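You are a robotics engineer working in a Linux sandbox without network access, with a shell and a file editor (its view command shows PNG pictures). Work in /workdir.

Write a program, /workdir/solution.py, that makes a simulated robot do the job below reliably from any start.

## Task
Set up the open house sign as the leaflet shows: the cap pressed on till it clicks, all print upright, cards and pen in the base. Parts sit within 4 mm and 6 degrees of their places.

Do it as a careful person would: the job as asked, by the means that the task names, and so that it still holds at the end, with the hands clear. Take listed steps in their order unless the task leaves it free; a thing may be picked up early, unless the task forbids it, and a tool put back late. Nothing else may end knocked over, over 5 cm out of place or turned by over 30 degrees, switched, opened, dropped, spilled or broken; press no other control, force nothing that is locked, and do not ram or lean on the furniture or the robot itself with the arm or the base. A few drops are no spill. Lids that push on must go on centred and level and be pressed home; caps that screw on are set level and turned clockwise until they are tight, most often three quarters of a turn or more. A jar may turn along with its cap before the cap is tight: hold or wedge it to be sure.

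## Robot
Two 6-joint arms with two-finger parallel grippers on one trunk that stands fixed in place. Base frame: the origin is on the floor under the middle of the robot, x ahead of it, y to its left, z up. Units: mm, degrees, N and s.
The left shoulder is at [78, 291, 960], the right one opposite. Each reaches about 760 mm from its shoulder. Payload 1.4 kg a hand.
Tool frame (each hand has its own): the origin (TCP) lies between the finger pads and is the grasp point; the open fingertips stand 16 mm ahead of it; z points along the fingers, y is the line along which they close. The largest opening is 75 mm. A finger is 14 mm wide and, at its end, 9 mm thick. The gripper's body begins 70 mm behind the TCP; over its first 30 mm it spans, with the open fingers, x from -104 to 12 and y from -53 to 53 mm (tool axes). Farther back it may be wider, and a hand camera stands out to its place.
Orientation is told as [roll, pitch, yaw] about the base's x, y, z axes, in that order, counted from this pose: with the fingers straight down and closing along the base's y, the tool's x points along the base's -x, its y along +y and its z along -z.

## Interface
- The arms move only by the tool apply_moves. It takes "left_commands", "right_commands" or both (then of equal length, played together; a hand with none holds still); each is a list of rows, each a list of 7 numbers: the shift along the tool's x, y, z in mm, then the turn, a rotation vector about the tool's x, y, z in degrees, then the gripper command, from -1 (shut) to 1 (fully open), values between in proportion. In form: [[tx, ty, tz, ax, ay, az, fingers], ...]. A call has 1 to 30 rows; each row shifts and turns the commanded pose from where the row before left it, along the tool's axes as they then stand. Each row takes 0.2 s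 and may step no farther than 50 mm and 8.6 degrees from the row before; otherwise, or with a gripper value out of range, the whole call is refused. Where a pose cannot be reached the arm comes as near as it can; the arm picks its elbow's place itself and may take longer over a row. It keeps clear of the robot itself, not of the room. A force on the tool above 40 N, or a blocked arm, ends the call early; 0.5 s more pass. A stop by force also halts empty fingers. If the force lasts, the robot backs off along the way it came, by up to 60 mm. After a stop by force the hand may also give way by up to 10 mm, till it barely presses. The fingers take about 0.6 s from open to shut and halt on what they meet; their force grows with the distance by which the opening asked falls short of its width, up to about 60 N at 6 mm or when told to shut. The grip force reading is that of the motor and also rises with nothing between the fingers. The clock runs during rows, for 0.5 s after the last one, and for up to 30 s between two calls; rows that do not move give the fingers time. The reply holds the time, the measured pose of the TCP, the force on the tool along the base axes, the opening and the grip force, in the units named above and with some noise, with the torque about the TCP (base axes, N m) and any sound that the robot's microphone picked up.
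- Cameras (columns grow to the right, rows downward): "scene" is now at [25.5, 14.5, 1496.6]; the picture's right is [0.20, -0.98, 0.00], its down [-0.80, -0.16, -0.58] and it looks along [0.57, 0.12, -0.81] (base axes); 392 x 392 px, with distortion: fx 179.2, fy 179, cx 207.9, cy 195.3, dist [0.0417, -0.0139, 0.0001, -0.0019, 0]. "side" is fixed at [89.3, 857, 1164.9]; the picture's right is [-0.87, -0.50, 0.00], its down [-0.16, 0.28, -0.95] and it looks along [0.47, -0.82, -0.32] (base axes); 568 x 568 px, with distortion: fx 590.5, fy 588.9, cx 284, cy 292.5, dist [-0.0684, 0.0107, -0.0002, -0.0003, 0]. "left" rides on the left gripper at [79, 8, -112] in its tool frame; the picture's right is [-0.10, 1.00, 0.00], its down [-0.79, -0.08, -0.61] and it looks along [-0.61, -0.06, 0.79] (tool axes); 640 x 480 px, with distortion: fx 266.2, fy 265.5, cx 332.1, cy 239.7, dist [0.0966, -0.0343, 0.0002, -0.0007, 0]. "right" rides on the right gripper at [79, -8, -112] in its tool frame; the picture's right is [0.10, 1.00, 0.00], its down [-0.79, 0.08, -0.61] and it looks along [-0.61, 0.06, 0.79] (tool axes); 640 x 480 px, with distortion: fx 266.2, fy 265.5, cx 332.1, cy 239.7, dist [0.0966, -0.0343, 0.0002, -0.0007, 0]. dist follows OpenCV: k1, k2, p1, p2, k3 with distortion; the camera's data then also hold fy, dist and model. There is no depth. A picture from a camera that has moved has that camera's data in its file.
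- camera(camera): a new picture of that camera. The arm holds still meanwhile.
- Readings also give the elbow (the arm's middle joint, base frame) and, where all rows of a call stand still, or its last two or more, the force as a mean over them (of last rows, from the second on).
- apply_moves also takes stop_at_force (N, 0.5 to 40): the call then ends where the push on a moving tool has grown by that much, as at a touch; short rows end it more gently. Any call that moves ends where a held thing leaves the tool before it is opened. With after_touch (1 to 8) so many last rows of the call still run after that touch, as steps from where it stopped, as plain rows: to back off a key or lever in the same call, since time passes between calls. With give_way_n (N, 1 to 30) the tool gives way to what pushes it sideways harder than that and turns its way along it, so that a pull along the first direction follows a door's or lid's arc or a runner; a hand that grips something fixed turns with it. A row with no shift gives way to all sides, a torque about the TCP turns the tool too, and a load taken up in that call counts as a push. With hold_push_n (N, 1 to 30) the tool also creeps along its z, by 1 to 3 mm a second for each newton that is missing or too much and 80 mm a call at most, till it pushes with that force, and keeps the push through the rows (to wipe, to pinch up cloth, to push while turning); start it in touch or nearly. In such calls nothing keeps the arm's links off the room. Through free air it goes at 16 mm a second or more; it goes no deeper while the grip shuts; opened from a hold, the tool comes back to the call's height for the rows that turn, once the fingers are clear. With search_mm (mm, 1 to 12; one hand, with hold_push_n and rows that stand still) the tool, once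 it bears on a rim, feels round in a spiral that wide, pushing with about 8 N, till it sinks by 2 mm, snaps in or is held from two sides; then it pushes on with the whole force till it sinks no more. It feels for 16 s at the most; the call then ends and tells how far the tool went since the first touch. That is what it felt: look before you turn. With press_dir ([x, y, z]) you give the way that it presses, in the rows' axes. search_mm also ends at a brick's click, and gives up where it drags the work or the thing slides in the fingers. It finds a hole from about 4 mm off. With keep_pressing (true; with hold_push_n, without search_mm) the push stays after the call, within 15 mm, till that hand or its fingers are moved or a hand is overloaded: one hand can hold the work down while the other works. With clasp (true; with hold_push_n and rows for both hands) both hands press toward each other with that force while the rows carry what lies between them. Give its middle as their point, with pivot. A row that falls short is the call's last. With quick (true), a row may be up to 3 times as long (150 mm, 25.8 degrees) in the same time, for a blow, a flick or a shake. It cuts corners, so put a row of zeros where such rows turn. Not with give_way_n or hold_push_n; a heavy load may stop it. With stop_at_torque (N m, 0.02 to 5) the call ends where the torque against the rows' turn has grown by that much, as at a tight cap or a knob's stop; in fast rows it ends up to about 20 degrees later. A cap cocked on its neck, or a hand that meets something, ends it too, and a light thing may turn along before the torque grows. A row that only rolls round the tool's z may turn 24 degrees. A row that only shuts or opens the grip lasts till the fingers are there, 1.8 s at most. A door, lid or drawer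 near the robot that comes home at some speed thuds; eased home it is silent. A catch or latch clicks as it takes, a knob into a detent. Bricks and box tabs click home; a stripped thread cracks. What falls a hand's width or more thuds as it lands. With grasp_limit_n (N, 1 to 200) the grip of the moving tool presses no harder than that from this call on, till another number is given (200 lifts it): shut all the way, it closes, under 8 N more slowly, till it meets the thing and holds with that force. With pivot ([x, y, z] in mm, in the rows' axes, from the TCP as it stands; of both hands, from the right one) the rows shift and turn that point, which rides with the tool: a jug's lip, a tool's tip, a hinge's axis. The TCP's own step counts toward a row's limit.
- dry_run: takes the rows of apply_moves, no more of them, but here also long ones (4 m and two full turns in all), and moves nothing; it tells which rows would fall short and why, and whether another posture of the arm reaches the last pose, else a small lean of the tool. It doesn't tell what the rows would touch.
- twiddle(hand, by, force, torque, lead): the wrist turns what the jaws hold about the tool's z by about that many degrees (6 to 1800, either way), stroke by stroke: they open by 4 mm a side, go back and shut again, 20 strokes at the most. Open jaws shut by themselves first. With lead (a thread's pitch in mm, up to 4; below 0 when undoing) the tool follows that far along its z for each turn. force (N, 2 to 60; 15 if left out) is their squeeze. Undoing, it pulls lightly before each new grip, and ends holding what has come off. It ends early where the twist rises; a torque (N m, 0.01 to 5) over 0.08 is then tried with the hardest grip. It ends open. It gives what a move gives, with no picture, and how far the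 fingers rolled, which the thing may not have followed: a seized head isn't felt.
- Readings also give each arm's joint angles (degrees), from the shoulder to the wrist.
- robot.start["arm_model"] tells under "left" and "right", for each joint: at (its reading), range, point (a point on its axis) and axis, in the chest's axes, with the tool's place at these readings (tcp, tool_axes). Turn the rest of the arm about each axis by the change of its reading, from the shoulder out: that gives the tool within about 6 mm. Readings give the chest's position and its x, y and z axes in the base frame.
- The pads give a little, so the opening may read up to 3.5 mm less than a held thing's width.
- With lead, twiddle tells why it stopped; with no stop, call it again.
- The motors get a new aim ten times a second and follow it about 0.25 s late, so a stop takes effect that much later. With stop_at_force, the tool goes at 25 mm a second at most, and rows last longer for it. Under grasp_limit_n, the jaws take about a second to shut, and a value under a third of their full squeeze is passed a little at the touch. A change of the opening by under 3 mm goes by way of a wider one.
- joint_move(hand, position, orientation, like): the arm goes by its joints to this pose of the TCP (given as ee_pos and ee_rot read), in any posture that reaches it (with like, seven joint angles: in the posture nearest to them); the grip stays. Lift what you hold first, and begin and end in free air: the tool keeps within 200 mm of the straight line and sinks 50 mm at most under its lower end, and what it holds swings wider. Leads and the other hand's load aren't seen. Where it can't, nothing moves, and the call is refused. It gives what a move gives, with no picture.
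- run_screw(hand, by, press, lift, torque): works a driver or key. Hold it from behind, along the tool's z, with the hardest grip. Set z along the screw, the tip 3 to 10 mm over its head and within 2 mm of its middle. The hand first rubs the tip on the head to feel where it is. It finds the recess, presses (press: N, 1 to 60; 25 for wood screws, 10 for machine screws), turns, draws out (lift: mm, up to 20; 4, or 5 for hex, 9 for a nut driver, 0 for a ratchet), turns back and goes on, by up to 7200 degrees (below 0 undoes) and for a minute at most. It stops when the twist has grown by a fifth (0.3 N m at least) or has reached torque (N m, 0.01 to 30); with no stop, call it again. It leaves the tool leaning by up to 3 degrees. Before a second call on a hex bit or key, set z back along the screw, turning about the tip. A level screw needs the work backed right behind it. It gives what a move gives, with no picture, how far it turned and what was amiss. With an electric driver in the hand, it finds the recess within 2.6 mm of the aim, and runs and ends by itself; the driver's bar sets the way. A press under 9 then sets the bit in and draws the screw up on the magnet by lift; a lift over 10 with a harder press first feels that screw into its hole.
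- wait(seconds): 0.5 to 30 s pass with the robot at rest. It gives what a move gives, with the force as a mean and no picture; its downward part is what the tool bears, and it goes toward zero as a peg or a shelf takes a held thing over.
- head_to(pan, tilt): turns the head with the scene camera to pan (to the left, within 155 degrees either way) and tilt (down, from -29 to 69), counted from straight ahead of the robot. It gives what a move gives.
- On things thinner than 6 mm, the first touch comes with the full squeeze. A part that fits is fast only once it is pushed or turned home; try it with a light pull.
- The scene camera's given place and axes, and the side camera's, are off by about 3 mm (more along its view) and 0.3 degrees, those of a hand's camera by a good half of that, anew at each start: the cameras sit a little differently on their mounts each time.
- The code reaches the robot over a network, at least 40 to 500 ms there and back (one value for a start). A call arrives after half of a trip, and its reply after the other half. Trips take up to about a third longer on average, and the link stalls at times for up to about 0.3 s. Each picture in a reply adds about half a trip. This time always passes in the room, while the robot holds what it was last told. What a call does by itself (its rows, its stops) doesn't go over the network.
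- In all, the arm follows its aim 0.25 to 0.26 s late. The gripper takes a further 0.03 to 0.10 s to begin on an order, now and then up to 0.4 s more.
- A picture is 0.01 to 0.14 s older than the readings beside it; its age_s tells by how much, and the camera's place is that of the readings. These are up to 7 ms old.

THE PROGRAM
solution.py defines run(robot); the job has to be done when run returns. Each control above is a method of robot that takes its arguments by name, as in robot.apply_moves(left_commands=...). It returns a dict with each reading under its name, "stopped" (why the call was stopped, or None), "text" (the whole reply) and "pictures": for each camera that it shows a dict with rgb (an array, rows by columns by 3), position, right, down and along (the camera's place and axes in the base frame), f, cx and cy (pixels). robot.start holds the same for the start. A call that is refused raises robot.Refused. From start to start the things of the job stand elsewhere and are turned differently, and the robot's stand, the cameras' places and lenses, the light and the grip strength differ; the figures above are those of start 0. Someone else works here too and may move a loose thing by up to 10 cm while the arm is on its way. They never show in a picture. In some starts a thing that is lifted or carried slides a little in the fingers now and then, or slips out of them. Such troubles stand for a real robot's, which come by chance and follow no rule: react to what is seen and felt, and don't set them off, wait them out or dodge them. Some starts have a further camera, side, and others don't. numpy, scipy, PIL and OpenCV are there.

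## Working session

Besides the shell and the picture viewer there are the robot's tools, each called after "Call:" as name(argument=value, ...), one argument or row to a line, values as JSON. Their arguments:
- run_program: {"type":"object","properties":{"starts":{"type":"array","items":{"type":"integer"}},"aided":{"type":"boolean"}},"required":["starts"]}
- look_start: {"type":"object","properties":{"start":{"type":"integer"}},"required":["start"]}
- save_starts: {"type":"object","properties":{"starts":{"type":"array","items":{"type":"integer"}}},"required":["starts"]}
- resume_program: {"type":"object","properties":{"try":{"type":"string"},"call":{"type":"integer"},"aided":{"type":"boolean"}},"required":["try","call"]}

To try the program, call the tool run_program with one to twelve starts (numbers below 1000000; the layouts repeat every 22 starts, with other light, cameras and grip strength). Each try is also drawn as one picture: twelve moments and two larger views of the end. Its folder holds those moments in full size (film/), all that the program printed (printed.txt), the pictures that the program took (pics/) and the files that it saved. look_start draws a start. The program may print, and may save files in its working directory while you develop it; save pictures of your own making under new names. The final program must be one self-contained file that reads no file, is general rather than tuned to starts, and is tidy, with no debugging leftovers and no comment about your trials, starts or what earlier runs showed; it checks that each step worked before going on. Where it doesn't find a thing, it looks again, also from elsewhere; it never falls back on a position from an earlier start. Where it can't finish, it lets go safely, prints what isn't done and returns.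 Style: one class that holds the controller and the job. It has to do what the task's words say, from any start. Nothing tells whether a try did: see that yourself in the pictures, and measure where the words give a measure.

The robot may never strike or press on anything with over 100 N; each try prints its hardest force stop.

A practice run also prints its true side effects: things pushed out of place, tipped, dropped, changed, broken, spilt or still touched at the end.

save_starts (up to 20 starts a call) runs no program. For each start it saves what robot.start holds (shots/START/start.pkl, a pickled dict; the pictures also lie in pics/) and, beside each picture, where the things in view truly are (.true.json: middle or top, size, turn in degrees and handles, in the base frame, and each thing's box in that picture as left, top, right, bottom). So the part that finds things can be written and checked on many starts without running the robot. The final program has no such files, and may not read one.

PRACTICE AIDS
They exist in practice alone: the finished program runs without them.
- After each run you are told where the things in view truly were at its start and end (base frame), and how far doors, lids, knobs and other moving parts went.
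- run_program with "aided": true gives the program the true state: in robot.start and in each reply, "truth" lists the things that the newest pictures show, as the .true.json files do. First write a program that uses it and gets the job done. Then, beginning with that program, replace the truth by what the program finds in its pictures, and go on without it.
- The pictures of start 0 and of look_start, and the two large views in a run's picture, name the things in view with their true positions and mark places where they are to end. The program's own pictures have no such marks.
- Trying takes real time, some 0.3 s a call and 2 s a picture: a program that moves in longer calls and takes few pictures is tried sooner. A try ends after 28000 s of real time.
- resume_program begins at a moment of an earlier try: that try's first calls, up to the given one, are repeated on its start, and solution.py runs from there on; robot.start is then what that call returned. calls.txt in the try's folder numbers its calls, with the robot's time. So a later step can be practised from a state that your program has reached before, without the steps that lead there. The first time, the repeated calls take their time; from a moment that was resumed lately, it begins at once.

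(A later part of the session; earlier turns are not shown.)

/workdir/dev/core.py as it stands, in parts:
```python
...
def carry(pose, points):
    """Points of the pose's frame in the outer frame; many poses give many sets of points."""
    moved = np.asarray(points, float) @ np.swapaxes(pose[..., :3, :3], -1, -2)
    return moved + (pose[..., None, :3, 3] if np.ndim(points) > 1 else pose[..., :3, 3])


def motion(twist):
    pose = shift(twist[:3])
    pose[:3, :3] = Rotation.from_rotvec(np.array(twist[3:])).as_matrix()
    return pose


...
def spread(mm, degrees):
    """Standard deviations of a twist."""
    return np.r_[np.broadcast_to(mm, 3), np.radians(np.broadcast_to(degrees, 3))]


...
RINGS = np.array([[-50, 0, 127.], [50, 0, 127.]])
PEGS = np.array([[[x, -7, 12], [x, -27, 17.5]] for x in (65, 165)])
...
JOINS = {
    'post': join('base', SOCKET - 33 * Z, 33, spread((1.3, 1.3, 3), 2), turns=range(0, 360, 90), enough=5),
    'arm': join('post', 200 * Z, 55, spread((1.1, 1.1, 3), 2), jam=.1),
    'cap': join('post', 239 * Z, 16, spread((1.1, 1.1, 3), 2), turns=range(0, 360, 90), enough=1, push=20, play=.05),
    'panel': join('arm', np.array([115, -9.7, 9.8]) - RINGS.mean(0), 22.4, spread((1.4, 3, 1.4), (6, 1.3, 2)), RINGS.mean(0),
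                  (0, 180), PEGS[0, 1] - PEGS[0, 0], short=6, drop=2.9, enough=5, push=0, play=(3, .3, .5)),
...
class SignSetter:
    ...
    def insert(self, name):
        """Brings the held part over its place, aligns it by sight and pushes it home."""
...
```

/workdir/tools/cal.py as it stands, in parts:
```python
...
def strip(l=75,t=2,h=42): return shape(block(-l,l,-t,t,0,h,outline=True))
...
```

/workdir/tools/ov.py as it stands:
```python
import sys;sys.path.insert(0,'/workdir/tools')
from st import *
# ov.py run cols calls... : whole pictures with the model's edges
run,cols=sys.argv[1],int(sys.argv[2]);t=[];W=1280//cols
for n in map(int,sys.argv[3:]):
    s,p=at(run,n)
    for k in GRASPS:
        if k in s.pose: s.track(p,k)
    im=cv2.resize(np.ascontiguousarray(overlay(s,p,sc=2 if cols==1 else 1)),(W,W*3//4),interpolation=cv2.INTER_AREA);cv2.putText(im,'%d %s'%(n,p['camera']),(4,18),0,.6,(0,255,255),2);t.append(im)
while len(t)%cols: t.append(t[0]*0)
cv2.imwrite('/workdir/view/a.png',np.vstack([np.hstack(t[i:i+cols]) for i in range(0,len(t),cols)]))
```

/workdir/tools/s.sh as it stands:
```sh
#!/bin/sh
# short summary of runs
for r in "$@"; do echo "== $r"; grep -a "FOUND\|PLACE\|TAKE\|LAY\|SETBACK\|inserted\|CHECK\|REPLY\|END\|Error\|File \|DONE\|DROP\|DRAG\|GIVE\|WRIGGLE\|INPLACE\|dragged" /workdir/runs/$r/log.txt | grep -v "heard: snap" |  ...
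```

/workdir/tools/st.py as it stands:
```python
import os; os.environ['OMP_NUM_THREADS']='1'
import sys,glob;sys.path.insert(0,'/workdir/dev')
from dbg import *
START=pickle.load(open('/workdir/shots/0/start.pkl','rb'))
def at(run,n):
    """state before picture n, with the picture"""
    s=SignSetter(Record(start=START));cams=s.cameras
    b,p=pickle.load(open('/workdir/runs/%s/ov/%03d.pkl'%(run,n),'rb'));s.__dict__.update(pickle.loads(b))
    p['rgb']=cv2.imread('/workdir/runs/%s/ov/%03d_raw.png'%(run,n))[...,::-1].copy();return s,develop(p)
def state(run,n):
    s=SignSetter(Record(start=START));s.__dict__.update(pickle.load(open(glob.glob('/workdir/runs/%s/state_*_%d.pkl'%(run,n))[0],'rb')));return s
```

```bash
cd /workdir; grep -a "inserted panel\|CHECK panel" runs/0[23][0-9]_start*/log.txt | sed 's/runs.//; s/.log.txt//' | cut -c1-150 | tail -70; sed -n 279,300p runs/039_start361/log.txt | cut -c1-200; python tools/ov.py 039_start361 2 292 293 296 297
```

```text
025_start6:[265] inserted panel TRUE [ 0.9 -0.2 -3.8] yaw 0 tilt 2 [ 0.3  0.1  0.6 -1.7  0.4 -0.1]
025_start6:[447] CHECK panel TRUE [ 1.9  0.1 -3.8] yaw 0 tilt 2 [ 1.2 -1.9 -0.1 -1.4  0.2  0.1]
026_start9:[341] inserted panel TRUE [ 0.7  3.2 -3.8] yaw 0 tilt 2 [ -0.6 -12.2   0.1  -5.9  -0.1  -0.3]
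026_start9:[650] CHECK panel TRUE [ 1.2  0.5 -3.8] yaw 0 tilt 2 [-0.6 -2.1 -0.2 -1.3  0.3  0. ]
027_start119:[299] inserted panel TRUE [ 2.  -2.3 -3.8] yaw -2 tilt 2 [ 0.8 -3.2  0.6 -1.1 -0.1 -1.3]
027_start119:[570] CHECK panel TRUE [ 2.4  0.1 -3.8] yaw 0 tilt 2 [ 1.5  0.1 -0.3 -0.6  0.2  0.2]
028_start144:[253] inserted panel TRUE [ 1.   1.  -3.8] yaw 0 tilt 2 [ 0.2  0.5  0.4 -0.  -0.1  0.4]
028_start144:[462] CHECK panel TRUE [ 1.   1.  -3.8] yaw 0 tilt 2 [-0.5 -2.   0.1 -1.1  0.3  0.2]
028_start150:[279] inserted panel TRUE [ 0.6  0.9 -3.8] yaw 0 tilt 2 [-0.1 -1.   0.3 -0.9  0.1 -0.3]
028_start150:[461] CHECK panel TRUE [ 1.3  1.5 -3.8] yaw 0 tilt 2 [ 0.6 -3.8 -1.7 -1.6 -0.2 -0.2]
029_start223:[278] inserted panel TRUE [ 1.4  2.1 -3.8] yaw 0 tilt 2 [ 0.8 -0.6  0.3 -0.5 -0.1 -0.4]
029_start223:[544] CHECK panel TRUE [ 1.4  0.7 -3.8] yaw 0 tilt 2 [ 1.  -1.7  0.  -0.9 -0.  -0.3]
029_start225:[284] inserted panel TRUE [ 0.7  0.3 -3.8] yaw 0 tilt 2 [ 1.9 -1.9  3.  -2.1 -1.2 -0.7]
029_start225:[855] CHECK panel TRUE [ 0.5  1.3 -3.8] yaw 0 tilt 2 [-0.4 -1.  -0.7 -1.2  0.1  0.6]
029_start229:[249] inserted panel TRUE [ 1.4 -0.6 -3.8] yaw 0 tilt 2 [-0.9 -5.1  1.7 -1.8  0.1  0.3]
029_start229:[466] CHECK panel TRUE [ 2.2  0.  -3.8] yaw 0 tilt 2 [ 1.2  0.5 -0.3 -0.4  0.1  0.4]
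029_start237:[262] inserted panel TRUE [ 1.4  0.7 -3.8] yaw 1 tilt 2 [-1.1  0.5  0.2 -1.3 -0.3  0.1]
029_start237:[443] CHECK panel TRUE [ 1.4  0.7 -3.8] yaw 0 tilt 2 [ 1.1 -1.6 -0.2 -1.2 -0.  -0.2]
029_start240:[567] inserted panel TRUE [ 2.   0.9 -3.8] yaw 0 tilt 2 [ 2.2 -3.2 -0.2 -1.6 -0.1  0.2]
030_start243:[234] inserted panel TRUE [ 0.6  2.9 -3.8] yaw 0 tilt 2 [ 0.8  3.4 -0.4  0.4 -0.2  0.1]
030_start243:[475] CHECK panel TRUE [ 0.9  0.7 -3.8] yaw 0 tilt 2 [ 0.  -1.  -0.4 -1.2  0.1 -0. ]
030_start244:[214] inserted panel TRUE [-0.2  0.4 -3.8] yaw 0 tilt 2 [-0.8 -0.1  0.4 -0.3  0.3 -0.2]
030_start244:[485] CHECK panel TRUE [ 0.8  0.5 -3.8] yaw 0 tilt 2 [-0.3 -3.4 -0.1 -2.   0.2 -0.4]
030_start246:[279] inserted panel TRUE [ 1.8 -0.5 -3.8] yaw 0 tilt 2 [ 1.6 -0.7  0.2 -0.7 -0.   0.5]
030_start246:[430] CHECK panel TRUE [ 2.7  0.3 -3.8] yaw 0 tilt 2 [ 1.2  0.7  0.  -0.  -0.1  0.1]
030_start249:[371] inserted panel TRUE [ 1.   1.4 -3.8] yaw 0 tilt 2 [-0.2  1.4 -0.4 -0.7 -0.4  0.2]
030_start249:[715] CHECK panel TRUE [ 1.   1.4 -3.8] yaw 0 tilt 2 [-0.2 -0.5 -0.6 -0.2  0.3  0.1]
030_start256:[563] inserted panel TRUE [ 2.2  0.3 -3.8] yaw 0 tilt 2 [ 1.3 -0.5  0.  -0.4  0.1 -0.4]
030_start256:[754] CHECK panel TRUE [ 1.8  1.3 -3.8] yaw 0 tilt 2 [ 1.   4.9 -0.2  2.   0.  -0.3]
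030_start262:[238] inserted panel TRUE [ 2.   2.5 -3.8] yaw 0 tilt 2 [ 0.5 -0.6 -0.2 -0.4 -0.   0. ]
030_start262:[464] CHECK panel TRUE [ 1.8  0.5 -3.8] yaw 0 tilt 2 [ 0.9 -1.5  0.1 -0.9 -0.1  0. ]
031_start264:[310] inserted panel TRUE [ 1.4 -0.3 -3.8] yaw 0 tilt 2 [-0.   2.8  0.5  1.3  0.   2. ]
031_start264:[526] CHECK panel TRUE [ 1.8  0.6 -3.8] yaw 0 tilt 2 [ 0.8  3.2 -0.4  0.9  0.  -0.1]
031_start270:[231] inserted panel TRUE [ 1.5  0.5 -3.8] yaw 0 tilt 2 [ 0.5 -0.2  0.9 -0.9 -0.3  0. ]
031_start270:[454] CHECK panel TRUE [ 1.5  0.5 -3.8] yaw 0 tilt 2 [-0.7  0.6 -0.2 -0.2  0.5  0.1]
031_start272:[262] inserted panel TRUE [ 2.7  0.3 -3.8] yaw 0 tilt 2 [ 0.9 -1.1  0.2 -0.5  0.  -0.4]
031_start272:[458] CHECK panel TRUE [ 2.7  0.3 -3.8] yaw 0 tilt 2 [ 1.2  4.   0.1  0.3  0.1 -2.5]
031_start274:[259] inserted panel TRUE [ 1.4  0.1 -3.8] yaw 0 tilt 2 [ 0.9 -0.5  0.6 -0.3 -0.2 -0.1]
031_start274:[438] CHECK panel TRUE [ 1.7  1.4 -3.8] yaw 0 tilt 2 [ 1.8 -0.3 -0.1 -0.2 -0.1 -0.1]
031_start275:[284] inserted panel TRUE [ 1.8  0.  -3.8] yaw 0 tilt 2 [ 2.   0.2 -0.9  0.2  0.  -0.2]
031_start275:[474] CHECK panel TRUE [ 1.6  1.4 -3.8] yaw 0 tilt 2 [-0.3 -0.8 -0.  -0.8  0.   0.1]
031_start277:[238] inserted panel TRUE [ 2.1  0.1 -3.8] yaw 0 tilt 2 [ 1.  -2.3 -0.7 -1.8 -0.  -0.3]
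031_start277:[418] CHECK panel TRUE [ 1.9  1.1 -3.8] yaw 0 tilt 2 [ 0.6  0.7 -0.1 -1.1 -0.1  0.2]
032_start282:[405] inserted panel TRUE [ 0.2  0.3 -3.8] yaw 0 tilt 2 [-0.7 -0.7  0.2 -1.4  0.3  0.2]
034_start280:[600] inserted panel TRUE [ 1.9  0.1 -3.8] yaw 0 tilt 2 [ 1.  -2.8 -1.4 -2.6 -0.1 -0.2]
035_start298:[323] inserted panel TRUE [ 2.2  0.4 -3.8] yaw 0 tilt 2 [ 2.  -0.9  0.  -0.5 -0.   0.4]
035_start301:[452] inserted panel TRUE [ 2.1  3.1 -3.8] yaw 0 tilt 2 [ 1.7 -0.2 -0.  -0.2 -0.1 -0.1]
035_start302:[279] inserted panel TRUE [-0.   0.2 -3.8] yaw 0 tilt 2 [-1.1 -1.3  0.1 -1.   0.2  0.4]
035_start302:[546] CHECK panel TRUE [-0.3  1.1 -3.8] yaw 0 tilt 2 [-1.  -1.1 -0.5 -0.9  0.2 -0. ]
035_start304:[644] inserted panel TRUE [ 2.6 -0.3 -3.8] yaw 0 tilt 2 [ 0.6 -0.3  0.4 -1.3 -0.6  0.7]
035_start307:[221] inserted panel TRUE [ 2.   0.8 -3.8] yaw 0 tilt 2 [ 1.2 -0.1  0.1 -0.4  0.1 -0.3]
036_start320:[232] inserted panel  [ 1.5 -3.3 -0.1 -1.7  0.2  0.8]
036_start320:[453] CHECK panel  [ 1.2 -2.7 -0.5 -2.  -0.1  1.1]
036_start323:[307] inserted panel  [ 2.1 -1.3 -0.1 -0.7 -0.1 -0.1]
036_start323:[508] CHECK panel  [ 2.   0.4 -0.5 -0.4 -0.2 -0.4]
036_start324:[254] inserted panel  [ 1.3 -1.1  0.3 -0.9  0.  -0.4]
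036_start324:[460] CHECK panel  [-0.5 -1.5  0.3 -0.5  0.3  0.3]
036_start326:[264] inserted panel  [ 1.  -0.9  0.5 -0.7 -0.1 -0.2]
036_start326:[438] CHECK panel  [-0.3 -1.4 -0.3 -1.1  0.4  0.1]
036_start327:[294] inserted panel  [-0.1  1.1 -0.8 -0.7  0.2 -0.2]
036_start327:[496] CHECK panel  [-1.  -1.5 -0.2 -1.1  0.3  0.1]
036_start329:[202] inserted panel  [ 1.3 -0.5  0.2 -0.5 -0.1 -0. ]
036_start329:[437] CHECK panel  [ 0.8  1.3 -0.5  0.3 -0.1  0.3]
037_start339:[345] inserted panel TRUE [-0.   2.7 -3.8] yaw 0 tilt 2 [ 0.2  2.6  1.   0.1  0.1 -0. ]
039_start358:[371] inserted panel TRUE [ 1.2  2.5 -3.8] yaw 0 tilt 2 [ 0.7 -0.6  0.2 -0.5  0.1 -0.1]
039_start359:[639] inserted panel TRUE [ 0.4  0.2 -3.8] yaw 0 tilt 2 [ 0.1 -3.9  0.  -1.8 -0.1  0.3]
039_start360:[404] inserted panel TRUE [ 0.4  0.  -3.8] yaw 0 tilt 2 [ 0.2  3.3 -0.   1.1  0.3 -0.6]
039_start361:[297] inserted panel TRUE [ 3.  -4.2 -1.8] yaw -7 tilt 1 [ 4.6 -7.2  2.   0.4 -2.2 -6.9]
039_start362:[344] inserted panel TRUE [ 2.   0.9 -3.8] yaw 180 tilt 2 [ 1.  -0.9 -0.1 -0.7 -0.2 -0.2]
039_start363:[274] inserted panel TRUE [ 0.7 -0.3 -3.8] yaw 0 tilt 2 [ 0.2 -3.3 -0.6 -1.9  0.1 -0.5]
[287] push panel F -1 along 15.5 [-1.5 -0.2 -0.6] [ 0.2 -0.9 -1.8] lag [ 0.3  1.4 -1.5  0.3  0.9  1.1]
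[288] push panel F -1 along 9.6 [-0.2 -0.1 -0.5] [ 2.6 -0.3 -1.6] lag [ 0.3  1.7 -1.6 -2.5 -0.9  0.9]
[289] push panel F -1 along 5.9 [-0.8 -0.1 -0.3] [-0.5 -0.1 -0.2] lag [ 0.3  1.6 -2.5  1.6 -1.2 -0.9]
[290] push panel F -1 along 4.1 [ 0.6 -0.2 -0.8] [-1.  -0.6 -2.3] lag [ 0.4  1.6 -1.8  0.6  0.8  0.8]
[291] push panel F 0 along 1.3 [ 1.1 -0.2 -0.7] [-1.5 -1.5 -5. ] lag [ 0.7  1.6 -1.7  0.5  0.8  0.6]
[292] look right arm 0.68[-0.2 -1.   0.9] panel 0.74[ 0.1 -1.8  1.3] ~ pos 0.98 cap 0.61
[292]    offset 3.2 [-1.9 -0.5 -1.9] [-1.2 -1.5 -4.9] doubt 0.24
[293] look left arm 0.66[-3.1 -0.8  0.8] panel 0.58[ 0.9 -2.9 -0.8] ~ bas 0.64 cap 0.73
[293]    offset 3.1 [ 1.7 -1.  -3.7] [-1.1 -2.4 -5.1] doubt 0.87
[294] grip right 40 -> 40.0 0.1
[296] look right panel 0.72[-0.2 -2.1  1.6] ~ pos 0.96 arm 0.69
[297] look left panel 0.57[-0.3 -1.9  1.5] ~ bas 0.92 arm 0.62 cap 0.82 car 0.92
[297] inserted panel TRUE [ 3.  -4.2 -1.8] yaw -7 tilt 1 [ 4.6 -7.2  2.   0.4 -2.2 -6.9]
[297] DONE panel real 830 sim 742
[297] SAVED done_panel
[297] TAKE strip right 186
[300] look right strip 0.71[-1.3 -2.3 -0.2] ~ car 0.94 pen 0.73
[302] look right strip 0.73[-1.2 -2.4 -0.2] ~ car 0.67 pen 0.62
[304] look right strip 0.67[-0.5 -2.2 -0.4] ~ car 0.96 pen 0.78
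[306] settle right 2 miss [ 0.2 -0.8 -0.4  0.  -0.   0.4]
[307] grip right 0 -> 2.6 53.1
[310] look right strip 0.67[-1.  -1.5  0.5] ~ car 0.89 pen 0.89
```

View /workdir/view/a.png

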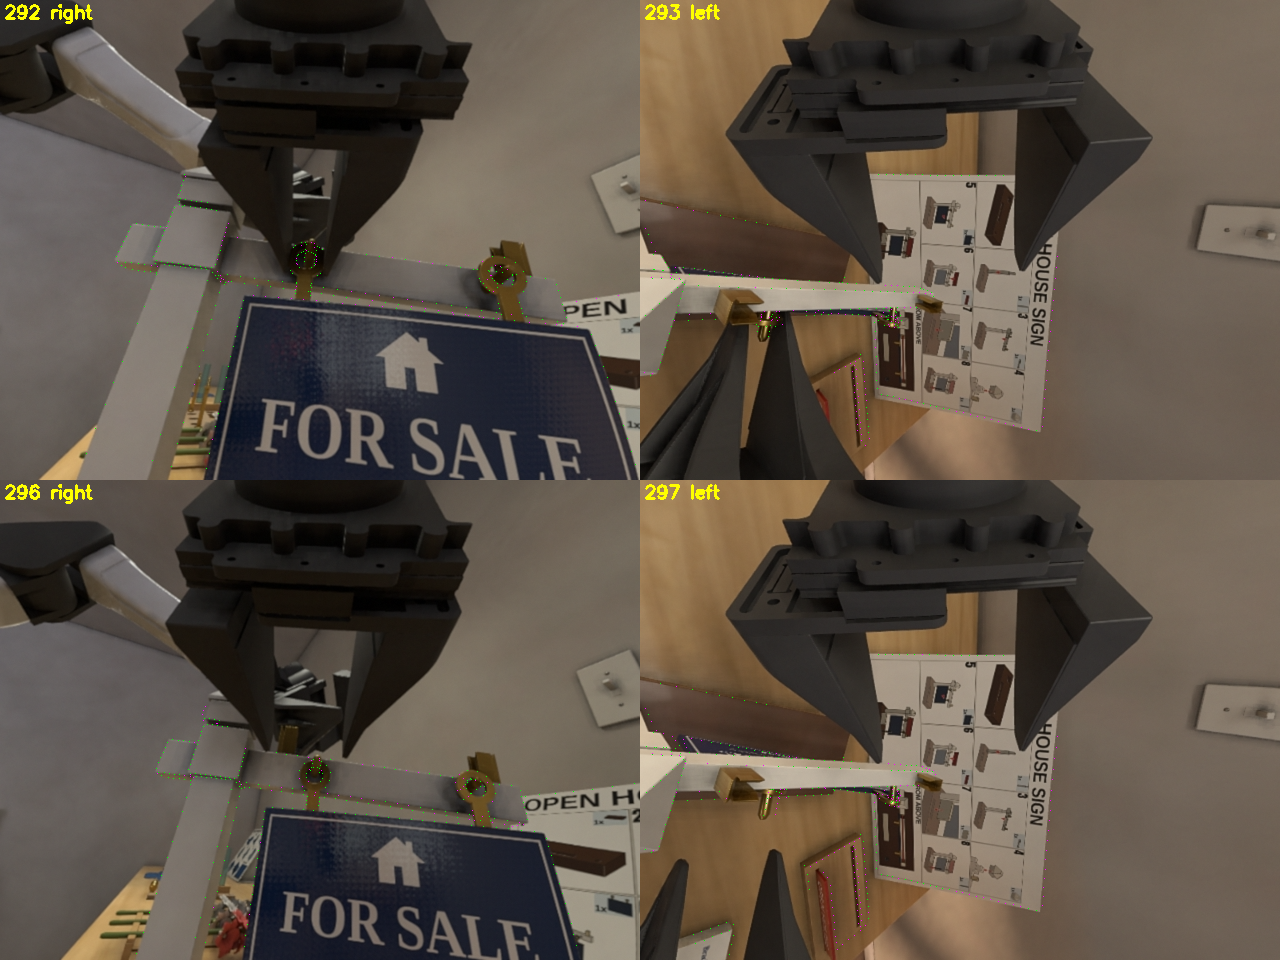

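```bash
cd /workdir; cat > /tmp/stat.py <<'E'
import sys,glob,re
sys.path.insert(0,'/workdir/dev')
from core import *
np.set_printoptions(precision=1,suppress=True,linewidth=200)
print(RINGS,PEGS,JOINS['panel'].out)
ENDS={'panel':RINGS,'strip':np.array([[-70,0,0],[70,0,0.]]),'cards':np.array([[-40,0,0],[40,0,0.]])}
res=collections.defaultdict(list)
for f in sorted(glob.glob('runs/0[23][0-9]_start*/log.txt')):
    if int(f[5:8])<27: continue
    for l in open(f,errors='ignore'):
        m=re.match(r'\[\d+\] (inserted|CHECK) (\w+) .*\[([^\]]*)\]\s*$',l)
        if m:
            n=m[2];t=np.array(m[3].split(),float);M=motion(t*spread(1,1));P=ENDS.get(n,np.zeros((1,3)))
            d=carry(M,P)-P;a=d@JOINS[n].out
            res[n].append((a.max(),np.linalg.norm(d-np.outer(a,JOINS[n].out),axis=1).max(),np.abs(t[3:]).max(),f[5:17],m[1],l.strip()[:130]))
for n,r in res.items():
    print(n,len(r))
    for k in range(3):
        v=sorted(r,key=lambda x:-x[k]);print('  ',k,[ '%.1f'%x[k] for x in v[:8]],'median %.1f'%np.median([x[k] for x in r]))
    for x in sorted(r,key=lambda x:-x[0])[:3]: print('      ',x[3],x[5])
E
python /tmp/stat.py
```

```text
[[-50.   0. 127.]
 [ 50.   0. 127.]] [[[ 65.   -7.   12. ]
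  [ 65.  -27.   17.5]]

 [[165.   -7.   12. ]
  [165.  -27.   17.5]]] [ 0.  -1.   0.3]
post 77
   0 ['3.8', '2.0', '1.8', '1.7', '1.6', '1.4', '1.4', '1.3'] median 0.6
   1 ['2.7', '2.5', '2.4', '1.6', '1.4', '1.4', '1.2', '1.2'] median 0.5
   2 ['1.5', '1.3', '1.3', '1.3', '1.2', '1.2', '1.2', '1.2'] median 0.5
       031_start275 [465] CHECK post TRUE [2.5 1.4 0.5] yaw -90 tilt 1 [-0.1  0.3  3.8  0.1  0.9 -0.2]
       028_start150 [454] CHECK post TRUE [ 2.1 -0.   0.5] yaw -90 tilt 1 [-1.2  0.1  2.  -1.1  1.2  0.2]
       036_start323 [499] CHECK post  [-0.8  0.1  1.8 -0.4  0.9 -0.1]
arm 77
   0 ['3.2', '2.7', '2.3', '1.8', '1.4', '1.4', '1.3', '1.3'] median 0.4
   1 ['2.8', '2.4', '2.3', '2.3', '2.2', '1.8', '1.7', '1.7'] median 0.4
   2 ['1.5', '1.4', '1.4', '1.4', '1.2', '1.1', '1.1', '1.1'] median 0.7
       035_start302 [542] CHECK arm TRUE [ 3.   0.4 -2. ] yaw 0 tilt 2 [-1.4 -0.3  3.2  1.1  0.8  0.7]
       028_start144 [458] CHECK arm TRUE [ 3.   0.1 -2. ] yaw 0 tilt 2 [-0.5  0.7  2.7 -0.3  0.  -0.4]
       029_start225 [847] CHECK arm TRUE [ 3.4  0.5 -2. ] yaw 0 tilt 2 [ 0.4 -0.6  2.3  0.5  1.1 -0.5]
cap 70
   0 ['4.0', '3.0', '2.8', '2.7', '2.7', '2.3', '2.2', '1.9'] median 0.5
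   1 ['17.2', '3.2', '3.1', '2.7', '2.7', '2.5', '2.2', '1.9'] median 0.7
   2 ['1.9', '1.5', '1.5', '1.4', '1.4', '1.3', '1.3', '1.2'] median 0.9
       039_start362 [185] inserted cap TRUE [3.1 0.9 0. ] yaw 90 tilt 1 [ 2.2  2.3  4.  -0.4 -0.   0.3]
       035_start302 [544] CHECK cap TRUE [3.4 0.5 0. ] yaw -1 tilt 1 [-0.1 -0.3  3.  -0.1 -0.5 -0.1]
       032_start283 [288] inserted cap TRUE [ 3.4 -1.1  0. ] yaw 90 tilt 1 [ 0.9 -0.7  2.8  0.  -0.4 -0.5]
panel 66
   0 ['14.3', '2.0', '1.9', '1.8', '0.8', '0.4', '0.2', '0.2'] median -0.5
   1 ['4.4', '2.2', '2.2', '2.2', '2.0', '2.0', '2.0', '1.9'] median 1.0
   2 ['6.9', '2.6', '2.5', '2.1', '2.0', '2.0', '2.0', '2.0'] median 0.9
       039_start361 [297] inserted panel TRUE [ 3.  -4.2 -1.8] yaw -7 tilt 1 [ 4.6 -7.2  2.   0.4 -2.2 -6.9]
       027_start119 [299] inserted panel TRUE [ 2.  -2.3 -3.8] yaw -2 tilt 2 [ 0.8 -3.2  0.6 -1.1 -0.1 -1.3]
       031_start264 [310] inserted panel TRUE [ 1.4 -0.3 -3.8] yaw 0 tilt 2 [-0.   2.8  0.5  1.3  0.   2. ]
strip 58
   0 ['1.9', '1.2', '0.8', '0.7', '0.7', '0.6', '0.6', '0.5'] median -0.1
   1 ['7.2', '4.1', '3.4', '2.2', '2.1', '2.0', '2.0', '2.0'] median 1.0
   2 ['2.8', '2.3', '1.7', '1.7', '1.6', '1.6', '1.5', '1.5'] median 0.9
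       028_start144 [314] inserted strip TRUE [ 4.4  0.7 -3. ] yaw 0 tilt 2 [ 1.3 -0.7  1.  -0.2 -0.7 -0.1]
       029_start229 [321] inserted strip TRUE [ 4.2  0.8 -3. ] yaw 0 tilt 2 [-0.4 -1.   0.6  2.8  0.5  0. ]
       031_start275 [345] inserted strip TRUE [ 4.2 -1.5 -3. ] yaw 0 tilt 2 [-1.  -0.3 -0.1 -1.6  0.7  0.1]
cards 62
   0 ['2.0', '1.7', '1.3', '1.3', '1.0', '1.0', '0.9', '0.9'] median 0.6
   1 ['1.8', '1.6', '1.6', '1.5', '1.5', '1.4', '1.4', '1.4'] median 1.0
   2 ['7.6', '7.5', '1.3', '1.0', '1.0', '0.9', '0.7', '0.6'] median 0.4
       027_start119 [473] inserted cards TRUE [-1. 12. 22.] yaw 0 tilt 23 [-0.1 -1.   1.9 -7.5 -0.1 -0.2]
       036_start324 [399] inserted cards  [ 0.   0.3  1.3 -0.3  0.6  0.1]
       037_start339 [527] inserted cards TRUE [1.6 0.1 0. ] yaw 0 tilt 0 [ 1.5  0.3  1.2  0.1 -0.2  0. ]
pen 57
   0 ['1.5', '1.2', '1.2', '0.9', '0.9', '0.9', '0.9', '0.8'] median 0.4
   1 ['2.2', '1.9', '1.5', '1.3', '1.3', '1.2', '1.2', '1.2'] median 0.8
   2 ['3.5', '2.8', '2.5', '2.4', '2.4', '2.3', '2.2', '2.1'] median 0.4
       036_start329 [424] inserted pen  [-0.3 -0.6  1.5 -0.2  0.   0. ]
       031_start277 [426] CHECK pen TRUE [0.5 0.6 0. ] yaw 80 tilt 0 [-0.2 -1.5  1.2  0.8  0.2 -0.1]
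       036_start320 [443] inserted pen  [-0.6 -1.   1.2 -1.2 -0.8 -0. ]
```

```bash
cd /workdir; cat >> /tmp/stat.py <<'E'
print()
for n,r in res.items():
    for x in r:
        if x[1]>3.3 or x[2]>3.6: print('      ',x[3],x[5])
E
python /tmp/stat.py | tail -9; cat src/f_plan.py
```

```text
       027_start119 [567] CHECK cap TRUE [ 3.7 -1.2  0. ] yaw 271 tilt 1 [-11.2 -13.    2.7   1.4  -1.3  -1.3]
       029_start225 [284] inserted panel TRUE [ 0.7  0.3 -3.8] yaw 0 tilt 2 [ 1.9 -1.9  3.  -2.1 -1.2 -0.7]
       039_start361 [297] inserted panel TRUE [ 3.  -4.2 -1.8] yaw -7 tilt 1 [ 4.6 -7.2  2.   0.4 -2.2 -6.9]
       027_start119 [573] CHECK strip TRUE [ 3.1 -1.3 -3. ] yaw 0 tilt 2 [-0.6  2.  -0.6  0.6  0.1  1.1]
       031_start272 [460] CHECK strip TRUE [ 4.6  0.3 -3. ] yaw 0 tilt 2 [ 1.9 -5.3 -0.5 -0.1  0.1  1.3]
       031_start277 [420] CHECK strip TRUE [ 4.3  0.  -3. ] yaw 0 tilt 2 [ 0.8  2.3  0.2 -0.7  0.4 -1.4]
       027_start119 [473] inserted cards TRUE [-1. 12. 22.] yaw 0 tilt 23 [-0.1 -1.   1.9 -7.5 -0.1 -0.2]
       029_start225 [452] inserted cards TRUE [-1.6 -1.5  1. ] yaw 0 tilt 7 [ 0.9  1.   0.5  7.6 -0.5  0.1]
    # ------------------------------------------------------------ planning

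    def effort(self, hand, tools, openings, things):
        """What each series of tool poses costs; infinitely much if one is out of reach or touches something."""
        q, room = self.joints_for(hand, tools)
        room, cost = room.min(-1), np.full(tools.shape[:-3], np.inf)
        reached = np.flatnonzero(room > 3)
        for some in np.array_split(reached, len(reached) // 500 + 1) if len(reached) else []:
            some = np.unravel_index(some, cost.shape)
            centres, radii = placed_balls(tools[some], np.broadcast_to(openings, cost.shape)[some][:, None])
            fingers, body = [self.gap(centres[..., balls, :], radii[balls], things).min(-1)
                             for balls in (slice(-len(HAND_BALLS)), slice(-len(HAND_BALLS), None))]
            body = np.minimum(body, self.gap(*arm_balls(hand, *chain(hand, q[some])[1:]), things).min(-1) - 5).clip(1)
            swing = np.sin(np.radians(q[some][..., 4])).min(-1)
            cost[some] = np.where((fingers > 1) & (body > 2),
                                  10 / (room[some] - 2) + 4 / fingers.clip(1) + 25 / body + .5 / swing, np.inf)
        return cost

    def handling(self, name, hand, poses, grips, way_out, things, among=True):
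        """The cost of each grasp for a part at each pose that leaves or arrives along way_out."""
        grasps = GRASPS[name]
        among = np.broadcast_to(among, len(grips))
        tools = poses[:, None] @ grips[among]
        series = np.stack([tools, tools @ shift(-40 * Z), shift(way_out) @ tools], -3)
        cost = np.full((len(poses), len(grips)), np.inf)
        cost[:, among] = self.effort(hand, series, grasps.opening[among], things)
        return cost

    def grips(self, name):
        """The part's grasps as poses of the tool; the one in use is given as it truly is."""
        grips = GRASPS[name].grip.copy()
        if name in self.held_by:
            grips[self.grasp] = inverse(self.pose[name])
        return grips

    def picking(self, name, things):
        """For each hand, the cost of picking the part up with each grasp."""
        grasps, others = GRASPS[name], {key: pose for key, pose in things.items() if key != name}
        pose = shift(Z * max(TABLE - carry(things[name], SHAPES[name].corners)[:, 2].min(), 0)) @ things[name]
        return {hand: self.handling(name, hand, pose[None], grasps.reach, 45 * Z, others)[0] + grasps.cost + self.blame[name, hand]
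                for hand in HANDS}

    def starting(self, name):
        """For each hand, the cost of beginning with each grasp; a held part allows only the one in use."""
        if name not in self.held_by:
            return self.picking(name, self.things())
        in_use = np.arange(len(GRASPS[name].grip)) == self.grasp
        return {hand: np.where(in_use & (hand == self.held_by[name]), 0, np.inf) for hand in HANDS}

    def placing(self, name, places):
        """For each hand, the cost of setting the part down at each of the places with each grasp."""
        return {hand: self.handling(name, hand, places, self.grips(name), 45 * Z, self.things(name))
                + 40 / self.room_round(name, places).clip(5)[:, None] for hand in HANDS}

    def joining(self, name, things):
        """For each hand, the cost of putting the part in its place, by symmetric turn and grasp."""
        join, others = JOINS[name], {key: pose for key, pose in things.items() if key != name}
        way_out = things[join.on][:3, :3] @ join.out * (join.depth + 20)
        poses = things[join.on] @ join.let_go @ join.turns
        grips = self.grips(name)
        jams = join.jam * np.linalg.norm(np.cross(carry(grips, 8 * Z) - join.mouth, join.out), axis=1)
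        return {hand: self.handling(name, hand, poses, grips, way_out, others) + jams + self.blame[name, hand] for hand in HANDS}

    def mark_area(self):
        """The part of the table that is known to be usable: where the job's own things lie."""
        corners = np.vstack([carry(pose, SHAPES[name].corners) for name, pose in self.things('leaflet').items()])[:, :2]
        self.area = corners.min(0), corners.max(0)

    def room_round(self, name, poses):
        """How far a part at each of these poses is from the other things; a wider berth is given to those that stand."""
        room = np.full(len(poses), np.inf)
        for other, pose in self.things(name).items():
            points = carry(inverse(pose) @ poses[room > 0], SHAPES[name].points)
            berth = 0 if other in ('post', 'arm', 'cap', 'cards') and other not in self.sign else 12
            room[room > 0] = np.minimum(room[room > 0], box_distance(points, SHAPES[other].boxes).min(1, initial=np.inf) - berth)
        return room

    def free_places(self, name, rests, count, room=20):
        """Random poses on the table, among the job's parts, with this much room round them."""
        spots = self.rng.uniform(*self.area, (50 * count, 2))
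        poses = shift(np.c_[spots, np.full(len(spots), TABLE)]) @ turn(Z, self.rng.uniform(0, 360, len(spots)))
        poses = poses @ np.array(rests)[self.rng.integers(0, len(rests), len(spots))]
        corners = carry(poses, SHAPES[name].corners)[..., :2]
        poses = poses[((corners > self.area[0] - 20 + room) & (corners < self.area[1] + 20 - room)).all((1, 2))]
        return poses[self.room_round(name, poses) > room][:count]

    def meeting_places(self, name):
        """Random poses in free air at which a part might change hands, and those planned before; the panel stays upright."""
        poses = shift(self.rng.uniform((330, -170, 890), (560, 170, 1080), (500, 3)))
        poses[:, :3, :3] = Rotation.random(len(poses), random_state=self.rng).as_matrix()
        if name == 'panel':
            poses[:, :3, :3] = turn(Z, self.rng.uniform(0, 360, len(poses)))[:, :3, :3]
        poses = np.array([*poses @ shift(-SHAPES[name].centre), *self.meetings[name]])
        return poses[self.gap(carry(poses, SHAPES[name].points), 0, self.things(name)) > 40]

    def both_hold(self, name):
        """For each two grasps of a part, what it costs for both hands to hold it so at once."""
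        grasps = GRASPS[name]
        centres, radii = placed_balls(self.grips(name), grasps.opening)
        gaps = np.array([(np.linalg.norm(own[:, None] - centres[:, None], axis=-1) - radii[:, None] - radii).min((1, 2))
                         for own in centres])
        return np.where(gaps > 5, 220 / gaps.clip(5) ** 2, np.inf)

    def arms_apart(self, hand, giving, taking):
        """Whether the arms, all but their fingers, keep clear of each other as the other hand comes to take from this one."""
        own, _, own_radii = self.body(hand, self.joints_for(hand, giving)[0])
        theirs, _, their_radii = self.body(OTHER[hand], self.joints_for(OTHER[hand], taking @ shift(-40 * Z))[0])
        gaps = np.linalg.norm(own[:, None] - theirs, axis=-1) - own_radii[:, None] - their_radii
        return gaps[own_radii > 22][:, their_radii > 22].min() > 0

    def first_move(self, name, starts, ends):
        """The cheapest way from a start to an end, each a cost by hand and grasp.

        Returns the hand and grasp to start with and how that hand passes the part on: None if it goes
        straight to the end, else the pose of the part and the other hand's grasp, or None for the table.
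        """
        grasps, grips, things = GRASPS[name], self.grips(name), self.things(name)
        worth, moves = {hand: ends[hand].copy() for hand in HANDS}, {hand: [None] * len(grasps.grip) for hand in HANDS}
        for passes in range(8 * np.isfinite(list(starts.values())).any()):     # first with one change of grasp, then with more
            hand = min(HANDS, key=lambda h: (starts[h] + worth[h]).min())
            grasp = (starts[hand] + worth[hand]).argmin()
            if starts[hand][grasp] + worth[hand][grasp] < (2 * BLAME if passes < 4 else np.inf):
                h, move = hand, moves[hand][grasp]
                while move and move[1] is not None:
                    self.meetings[name].append(move[0])
                    h, move = OTHER[h], moves[OTHER[h]][move[1]]
                return hand, grasp, moves[hand][grasp]
            air, both = self.meeting_places(name), self.both_hold(name)
            table = self.free_places(name, RESTS[name][:1], 150 * (name in SET_DOWN))
            taking = {h: self.handling(name, h, air, grips, 0 * Z, things, np.isfinite(worth[h])) + worth[h] for h in HANDS}
            lifting = np.hstack([self.handling(name, h, table, grips, 45 * Z, things, np.isfinite(worth[h])) + worth[h]
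                                 for h in HANDS]).min(1)
            for h in HANDS:
                wanted = np.isfinite(starts[h]) | (passes >= 4) & np.isinf(worth[h])
                giving = self.handling(name, h, air, grips, 0 * Z, things, wanted)
                laying = self.handling(name, h, table, grips, 45 * Z, things, wanted) + lifting[:, None]
                for g in np.flatnonzero(wanted):
                    total = giving[:, g, None] + taking[OTHER[h]] + both[g] + grasps.cost
                    for at in np.argsort(total.min(1))[:8]:
                        other = total[at].argmin()
                        if total[at, other] < worth[h][g] and self.arms_apart(h, *air[at] @ grips[[g, other]]):
                            worth[h][g], moves[h][g] = total[at, other], (air[at], other)
                    if laying[:, g].min(initial=np.inf) < worth[h][g]:
                        worth[h][g], moves[h][g] = laying[:, g].min(), (table[laying[:, g].argmin()], None)
        raise Setback('no way to bring it to its place')

    def best_drag(self, name, ends):
        """The hand, its press and the poses through which to drag a flat part to where it can be picked up, or else nearer."""
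        model, things, presses = SHAPES[name], self.things(name), PRESSES[name]
        (left, _, bottom), (right, _, top) = model.boxes[0]
        plate = np.mgrid[left:right:9j, :1, bottom:top:6j].reshape(3, -1).T

        def touches(poses, margin):
            return sum((box_distance(carry(inverse(pose) @ poses, plate), SHAPES[other].boxes) < margin).sum(-1)
                       for other, pose in things.items())

        flat = level(name, self.pose[name], shift(TABLE * Z) @ RESTS[name][name in STANDS])
        middle = carry(flat, model.centre)
        moves = self.rng.normal(size=(1500, 1, 3)) * (70, 70, 45) * np.linspace(0, 1, 9)[:, None]
        slides = shift(middle + moves * (1, 1, 0)) @ turn(Z, moves[..., 2]) @ shift(-middle)
        ways, lands = slides @ self.pose[name], slides[:, -1] @ flat
        corners = carry(lands, model.corners)[..., :2]
        cost = (touches(lands, 8) + 4 * np.diff(touches(ways, 1)).clip(0).sum(1)
                + abs(np.linalg.norm(moves[:, -1], axis=1) - 50) / 15
                + np.maximum(self.area[0] - corners, corners - self.area[1]).max((1, 2)).clip(0))
        ways, lands, cost = [each[np.argsort(cost)[:500]] for each in (ways, lands, cost)]
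        picking = [self.handling(name, hand, lands, GRASPS[name].grip, 45 * Z, things) + GRASPS[name].cost
                   + ends[hand].clip(max=15) for hand in HANDS]
        cost += np.hstack(picking).min(1).clip(max=np.linalg.norm(carry(lands, model.centre)[:, :2], axis=1) / 12)
        raised = abs((self.pose[name] - flat) @ presses.grip @ shift(FINGERTIP * Z))[:, 2, 3]
        tools = ways[:, None, ::2] @ presses.grip[:, None]
        cost = np.array([self.effort(hand, tools, presses.opening, things) for hand in HANDS]) + cost[:, None]
        cost += raised / 2 + 6 * (1 - presses.grip[:, 1, 2])
        if np.isinf(cost.min()):
            raise Setback('there is no way to drag it')
        hand, way, press = np.unravel_index(cost.argmin(), cost.shape)
        return HANDS[hand], press, ways[way]

    def outlook(self, base, bound=np.inf):
        """What the whole job would cost with the base at this pose."""
        things, total = dict(self.things(), base=base), 0
        for name, join in JOINS.items():
            picks, joins = self.picking(name, things), self.joining(name, things)
            direct = min((picks[hand] + joins[hand].min(0)).min() for hand in HANDS)
            passed_on = min(np.min(list(picks.values())), 20) + np.min(np.array(list(joins.values()))[..., GRASPS[name].cost < 3]) + 8
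            total += min(direct, passed_on)
            if total > bound:
                return np.inf
            things[name] = things[join.on] @ join.seat
        return total

    def better_places(self):
        """The places by which to take the base, one grasp each, if the job gains more than that costs."""
        standing = not self.held_by and self.pose['base'][2, 2] > np.cos(np.radians(2.5))
        best, bound = [], self.outlook(self.pose['base']) if standing else np.inf
        if bound < EASY_JOB:
            return best
        places = self.free_places('base', [UPRIGHT], 700, 6)
        cost = np.hstack(list(self.placing('base', places).values())) + 1
        price = (np.hstack(list(self.starting('base').values())) + cost).min(1) + 4
        ways = [[place] for place in places]
        for _ in range(2 * bool(ways)):
            taken_at = price[:, None] + cost
            offers, vias = taken_at.min(0) + cost, taken_at.argmin(0)
            ways = [ways[vias[offer.argmin()]] + way[-1:] if offer.min() < old else way
                    for offer, old, way in zip(offers, price, ways)]
            price = np.minimum(price, offers.min(1))
        facing_first = sorted(np.flatnonzero(np.isfinite(price)), key=lambda i: places[i, 1, 0] > -.1)
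        for i in facing_first[:150]:
            total = price[i] + self.outlook(places[i], bound - price[i])
            if total < bound:
                best, bound = ways[i], total
        return best
```

```bash
cd /workdir; N=45 sh tools/s.sh 039_start363 | cut -c1-170; N=22 sh tools/s.sh 039_start358 | cut -c1-170
```

```text
== 039_start363
[133] TAKE cap left 4
[194] inserted cap TRUE [ 3.  -3.6  0. ] yaw 91 tilt 1 [ 1.2  0.2  1.2 -0.   0.9  1. ]
[194] DONE cap real 615 sim 456
[194] TAKE panel left 3
[209] DROP panel lift [609.5 -23.6 858.3]
[211] SETBACK panel the held thing left the tool ['bring', 'bring', 'take', 'drop']
[234] TAKE panel left 5
[274] inserted panel TRUE [ 0.7 -0.3 -3.8] yaw 0 tilt 2 [ 0.2 -3.3 -0.6 -1.9  0.1 -0.5]
[274] DONE panel real 774 sim 619
[274] TAKE strip right 204
[289] DROP strip carry [444.6 -22.7 928.1]
[290] REPLY apply_moves None ['heard: thud'] thud
[291] SETBACK strip the held thing left the tool ['bring', 'bring', 'insert', 'insert', 'carry_to', 'travel', 'glide', 'drop']
[315] DRAG strip right 44 [ 0. -0. -1.] [474.9 -18.9 748.4] -113 -> [484.1 -66.2 748.4] -97
[324] dragged [478.6 -62.8 742.1] -109
[324] TAKE strip right 233
[337] TAKE strip left 208
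[362] SETBACK strip the hand does not get there ['bring', 'bring', 'take', 'take', 'take', 'settle', 'settle']
[379] TAKE strip left 216
[400] SETBACK strip the fingers do not get round it ['bring', 'bring', 'take', 'take', 'take']
[409] TAKE strip left 209
[429] SETBACK strip the fingers do not get round it ['bring', 'bring', 'take', 'take', 'take']
[447] TAKE strip left 200
[470] SETBACK strip the fingers do not get round it ['bring', 'bring', 'take', 'take', 'take']
[480] TAKE strip left 217
[506] SETBACK strip the hand does not get there ['bring', 'bring', 'take', 'take', 'take', 'settle', 'settle']
[508] LAY strip [ 518.5 -120.3  804.9] 116
[517] REPLY apply_moves None ['heard: thud'] thud
[539] TAKE strip right 227
[558] SETBACK strip the hand does not get there ['bring', 'bring', 'take', 'take', 'take', 'settle', 'settle']
[558] GIVE UP strip
[561] TAKE cards left 5
[576] REPLY apply_moves stopped in row 15 (left hand): the held thing left the tool; the commanded pose is now the measured one ['stopped in row 15 (left hand): the held 
[578] SETBACK cards stopped in row 15 (left hand): the held thing left the tool; the commanded pose is now the measured one ['bring', 'bring', 'carry_to', 'travel', 'glid
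[599] TAKE cards left 7
[617] TAKE cards right 71
[656] inserted cards TRUE [-1.   0.5  0. ] yaw 0 tilt 0 [-0.8  0.4  0.6  0.2  0.1  0.2]
[656] DONE cards real 1602 sim 1458
[656] TAKE pen right 13
[671] TAKE pen left 104
[700] DROP pen insert [332.1 179.2 860.5]
[702] SETBACK pen the held thing left the tool ['bring', 'bring', 'insert', 'insert', 'compare', 'drop']
[729] REPLY apply_moves None ["right hand out of reach, approached as far as the arm can: row 7 (row 7: the arm would meet the robot's body; short by 17.0 mm and 5.0 degr
[731] INPLACE pen True True TRUE [2.4 0.4 0. ] yaw 109 tilt 4
[736] END real 1760 cpu 396 sim 1647 rss 438 MB
== 039_start358
[410] DRAG strip right 5 [ 0.2 -0.  -1. ] [ 530.7 -204.8  742.4] 84 -> [ 491.8 -174.1  742.4] 83
[419] dragged [ 488.7 -171.   741.2] 83
[419] TAKE strip right 232
[448] TAKE strip left 16
[491] inserted strip TRUE [ 4.6 -0.2 -3. ] yaw 180 tilt 2 [ 0.9 -0.  -0.7 -0.9 -0.3  0.1]
[491] DONE strip real 1466 sim 1424
[491] TAKE cards right 7
[498] SETBACK cards it is not where it was ['bring', 'bring', 'take', 'take', 'take', 'confirm']
[520] TAKE cards right 5
[537] TAKE cards left 60
[619] inserted cards TRUE [-0.1  0.9  0. ] yaw 0 tilt 0 [0.6 0.8 0.5 0.2 0.2 0.3]
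[619] DONE cards real 1760 sim 1750
[619] TAKE pen right 25
[634] DROP pen carry [ 507.  -255.3  810.6]
[635] REPLY apply_moves None ["right hand out of reach, approached as far as the arm can: row 1 (row 1: the arm can't take that pose from this posture; short by 0.0 mm an
[637] SETBACK pen the held thing left the tool ['bring', 'bring', 'insert', 'insert', 'carry_to', 'travel', 'glide', 'drop']
[689] TAKE pen right 2
[692] SETBACK pen it is not where it was ['bring', 'bring', 'take', 'take', 'take', 'confirm']
[747] SETBACK pen the pen is not to be found ['take_stock', '<lambda>', 'find_again', 'find']
[806] SETBACK pen the pen is not to be found ['take_stock', '<lambda>', 'find_again', 'find']
[806] GIVE UP pen
[812] END real 2270 cpu 559 sim 2419 rss 524 MB
```

```bash
cd /workdir; cat > /tmp/stat2.py <<'E'
import sys,glob,re
import numpy as np, collections
res=collections.defaultdict(list)
for f in sorted(glob.glob('runs/0[23][0-9]_start*/log.txt')):
    if int(f[5:8])<28: continue
    last=None
    for l in open(f,errors='ignore'):
        m=re.match(r'\[\d+\]    offset (\S+) \[([^\]]*)\] \[([^\]]*)\]',l)
        if m: last=(float(m[1]),np.array(m[2].split(),float),np.array(m[3].split(),float))
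        m=re.match(r'\[\d+\] inserted (\w+) ',l)
        if m and last: res[m[1]].append((last,f[5:17]))
for n,span,ax in(('panel',50,2),('strip',60,1),('cards',40,1)):
    v=sorted([(a+span*abs(np.radians(t[ax])),a,t,f) for (a,c,t),f in res[n]],key=lambda x:-x[0])
    print(n,len(v),'median %.1f'%np.median([x[0] for x in v]))
    for x in v[:7]: print('   %.1f %.1f'%x[:2],x[2],x[3])
E
python /tmp/stat2.py; sed -n '/^\[324\] TAKE/,/^\[400\]/p' runs/039_start363/log.txt | cut -c1-170 | head -60
```

```text
panel 39 median 2.4
   7.6 3.1 [-1.1 -2.4 -5.1] 039_start361
   6.6 3.8 [ 3.5  0.1 -3.2] 039_start358
   6.3 4.0 [ 1.2 -1.1 -2.6] 037_start339
   4.9 3.9 [ 3.4 -0.1 -1.2] 039_start362
   4.9 4.0 [3.8 0.1 1. ] 039_start360
   4.6 2.7 [-0.7 -1.8 -2.2] 030_start243
   4.6 2.4 [-0.  -0.2 -2.5] 035_start307
strip 31 median 1.2
   9.7 7.8 [-0.2 -1.8  0.6] 029_start240
   7.4 5.3 [-0.4  2.  -0.4] 039_start358
   4.8 1.8 [-2.2  2.9  0. ] 037_start330
   3.8 1.8 [-2.   1.9 -0.4] 031_start264
   3.7 3.2 [-2.   0.5 -0.4] 036_start326
   3.7 1.5 [-3.3  2.1 -0.5] 031_start275
   3.4 1.7 [-1.6  1.6 -0.1] 030_start246
cards 35 median 0.4
   2.5 1.8 [-0.1  1.   0.4] 030_start244
   1.8 0.7 [ 0.1  1.6 -0.1] 029_start237
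   1.8 1.5 [0.5 0.4 0.1] 039_start360
   1.5 0.9 [ 0.1  0.9 -0.4] 036_start327
   1.5 1.0 [0.1 0.7 0.1] 030_start249
   1.4 0.9 [ 0.4 -0.7  0.2] 036_start326
   1.3 1.1 [-0.2  0.3 -0.4] 037_start330
[324] TAKE strip right 233
[326] look right strip 0.91[ 3.  -1.5 -0. ] ~ car 0.78 pen 0.83
[328] look right strip 0.81[ 3.1 -1.6 -0.2] ~ car 0.80 pen 0.67
[330] look right strip 0.82[ 3.2 -1.5 -0.4] ~ car 0.83 pen 0.60
[332] grip right 0 -> 40.8 52.2
[334] look right strip 0.90[ 3.4 -2.2  0.2] ~ car 0.63 pen 0.74
[334] in hand [ 0.5  0.1 -0.9 -0.   0.6  0.6] width 40.8 lag [-0.2 -2.4 -1.3  1.2  0.8  0.5]
[334] SAVED took_strip
[337] look right strip 0.87[ 4.8  2.4 -2.4] ~ bas 0.91 pos 0.95 arm 0.90 cap 0.83 pan 1.00 car 0.79
[337] TAKE strip left 208
[340] look left  ~ 
[341] look scene  ~ bas 1.00 arm 0.92 pan 0.61 car 0.78
[343] look left strip 0.78[ 3.2 -0.1  1.5] ~ cap 0.55
[344] look right strip 0.77[2.4 0.1 1. ] ~ bas 0.93 pos 0.95 arm 0.93 cap 0.76 pan 1.00 car 0.80
[346] look left strip 0.88[2.6 1.1 0.7] ~ 
[347] look right strip 0.92[2.8 0.7 0.4] ~ bas 0.90 pos 1.00 arm 0.94 cap 0.72 car 0.63 pen 0.57
[349] look left strip 1.00[3.1 1.3 0.8] ~ 
[362] SETBACK strip the hand does not get there ['bring', 'bring', 'take', 'take', 'take', 'settle', 'settle']
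[362] SAVED setback
[363] grip left 31.4 -> 30.9 0.1
[365] look right strip 0.91[2.7 0.2 1.8] ~ bas 0.82 car 0.71 pen 0.70
[370] look left  ~ bas 0.95 pos 1.00 pan 0.65 car 0.94
[373] look left  ~ bas 0.99 pos 0.93 arm 0.75 pan 0.62 str 0.85 car 0.83
[375] look left  ~ bas 0.96 pos 0.83 arm 0.79 cap 0.68 pan 0.83
[377] look left  ~ bas 0.98 pos 0.98 arm 0.75 pan 0.77
[379] look right strip 0.93[3.  0.4 0.8] ~ bas 0.94 pos 0.98 arm 0.93 cap 0.76 pan 1.00 car 1.00
[379] TAKE strip left 216
[383] look left  ~ str 0.57
[384] look scene  ~ bas 0.95 arm 0.92 pan 0.56 car 0.78
[386] look left strip 0.94[3.  0.3 0.2] ~ 
[387] look right strip 0.97[2.7 0.8 0.6] ~ bas 0.90 arm 1.00 cap 0.73 car 1.00
[389] look left strip 0.90[ 2.8 -0.1  0.1] ~ 
[390] look right strip 0.98[2.8 0.9 0.2] ~ bas 0.91 car 1.00
[392] look left strip 0.90[ 3.   0.4 -0.5] ~ 
[399] settle left 7 miss [-1.  -0.1  1.   0.4 -0.2 -0.1]
[400] SETBACK strip the fingers do not get round it ['bring', 'bring', 'take', 'take', 'take']
```

```bash
cd /workdir; python tools/ov.py 039_start363 2 349 365 390 392; sed -n '/^\[400\] SETB/,/^\[508\]/p' runs/039_start363/log.txt | grep -a "settle\|TAKE\|SETB\|grip" | cut -c1-170
```

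```text
[400] SETBACK strip the fingers do not get round it ['bring', 'bring', 'take', 'take', 'take']
[401] grip left 32.4 -> 32.4 0.1
[409] TAKE strip left 209
[428] settle left 10 miss [-0.8  0.9  0.7  0.1 -0.5  0.1]
[429] SETBACK strip the fingers do not get round it ['bring', 'bring', 'take', 'take', 'take']
[430] grip left 32.2 -> 32.2 0.1
[447] TAKE strip left 200
[469] settle left 12 miss [-2.2  0.8  1.3 -0.1 -0.7 -0.1]
[470] SETBACK strip the fingers do not get round it ['bring', 'bring', 'take', 'take', 'take']
[471] grip left 32.3 -> 32.1 0.0
[480] TAKE strip left 217
[506] SETBACK strip the hand does not get there ['bring', 'bring', 'take', 'take', 'take', 'settle', 'settle']
[507] grip left 31.0 -> 30.4 0.0
```

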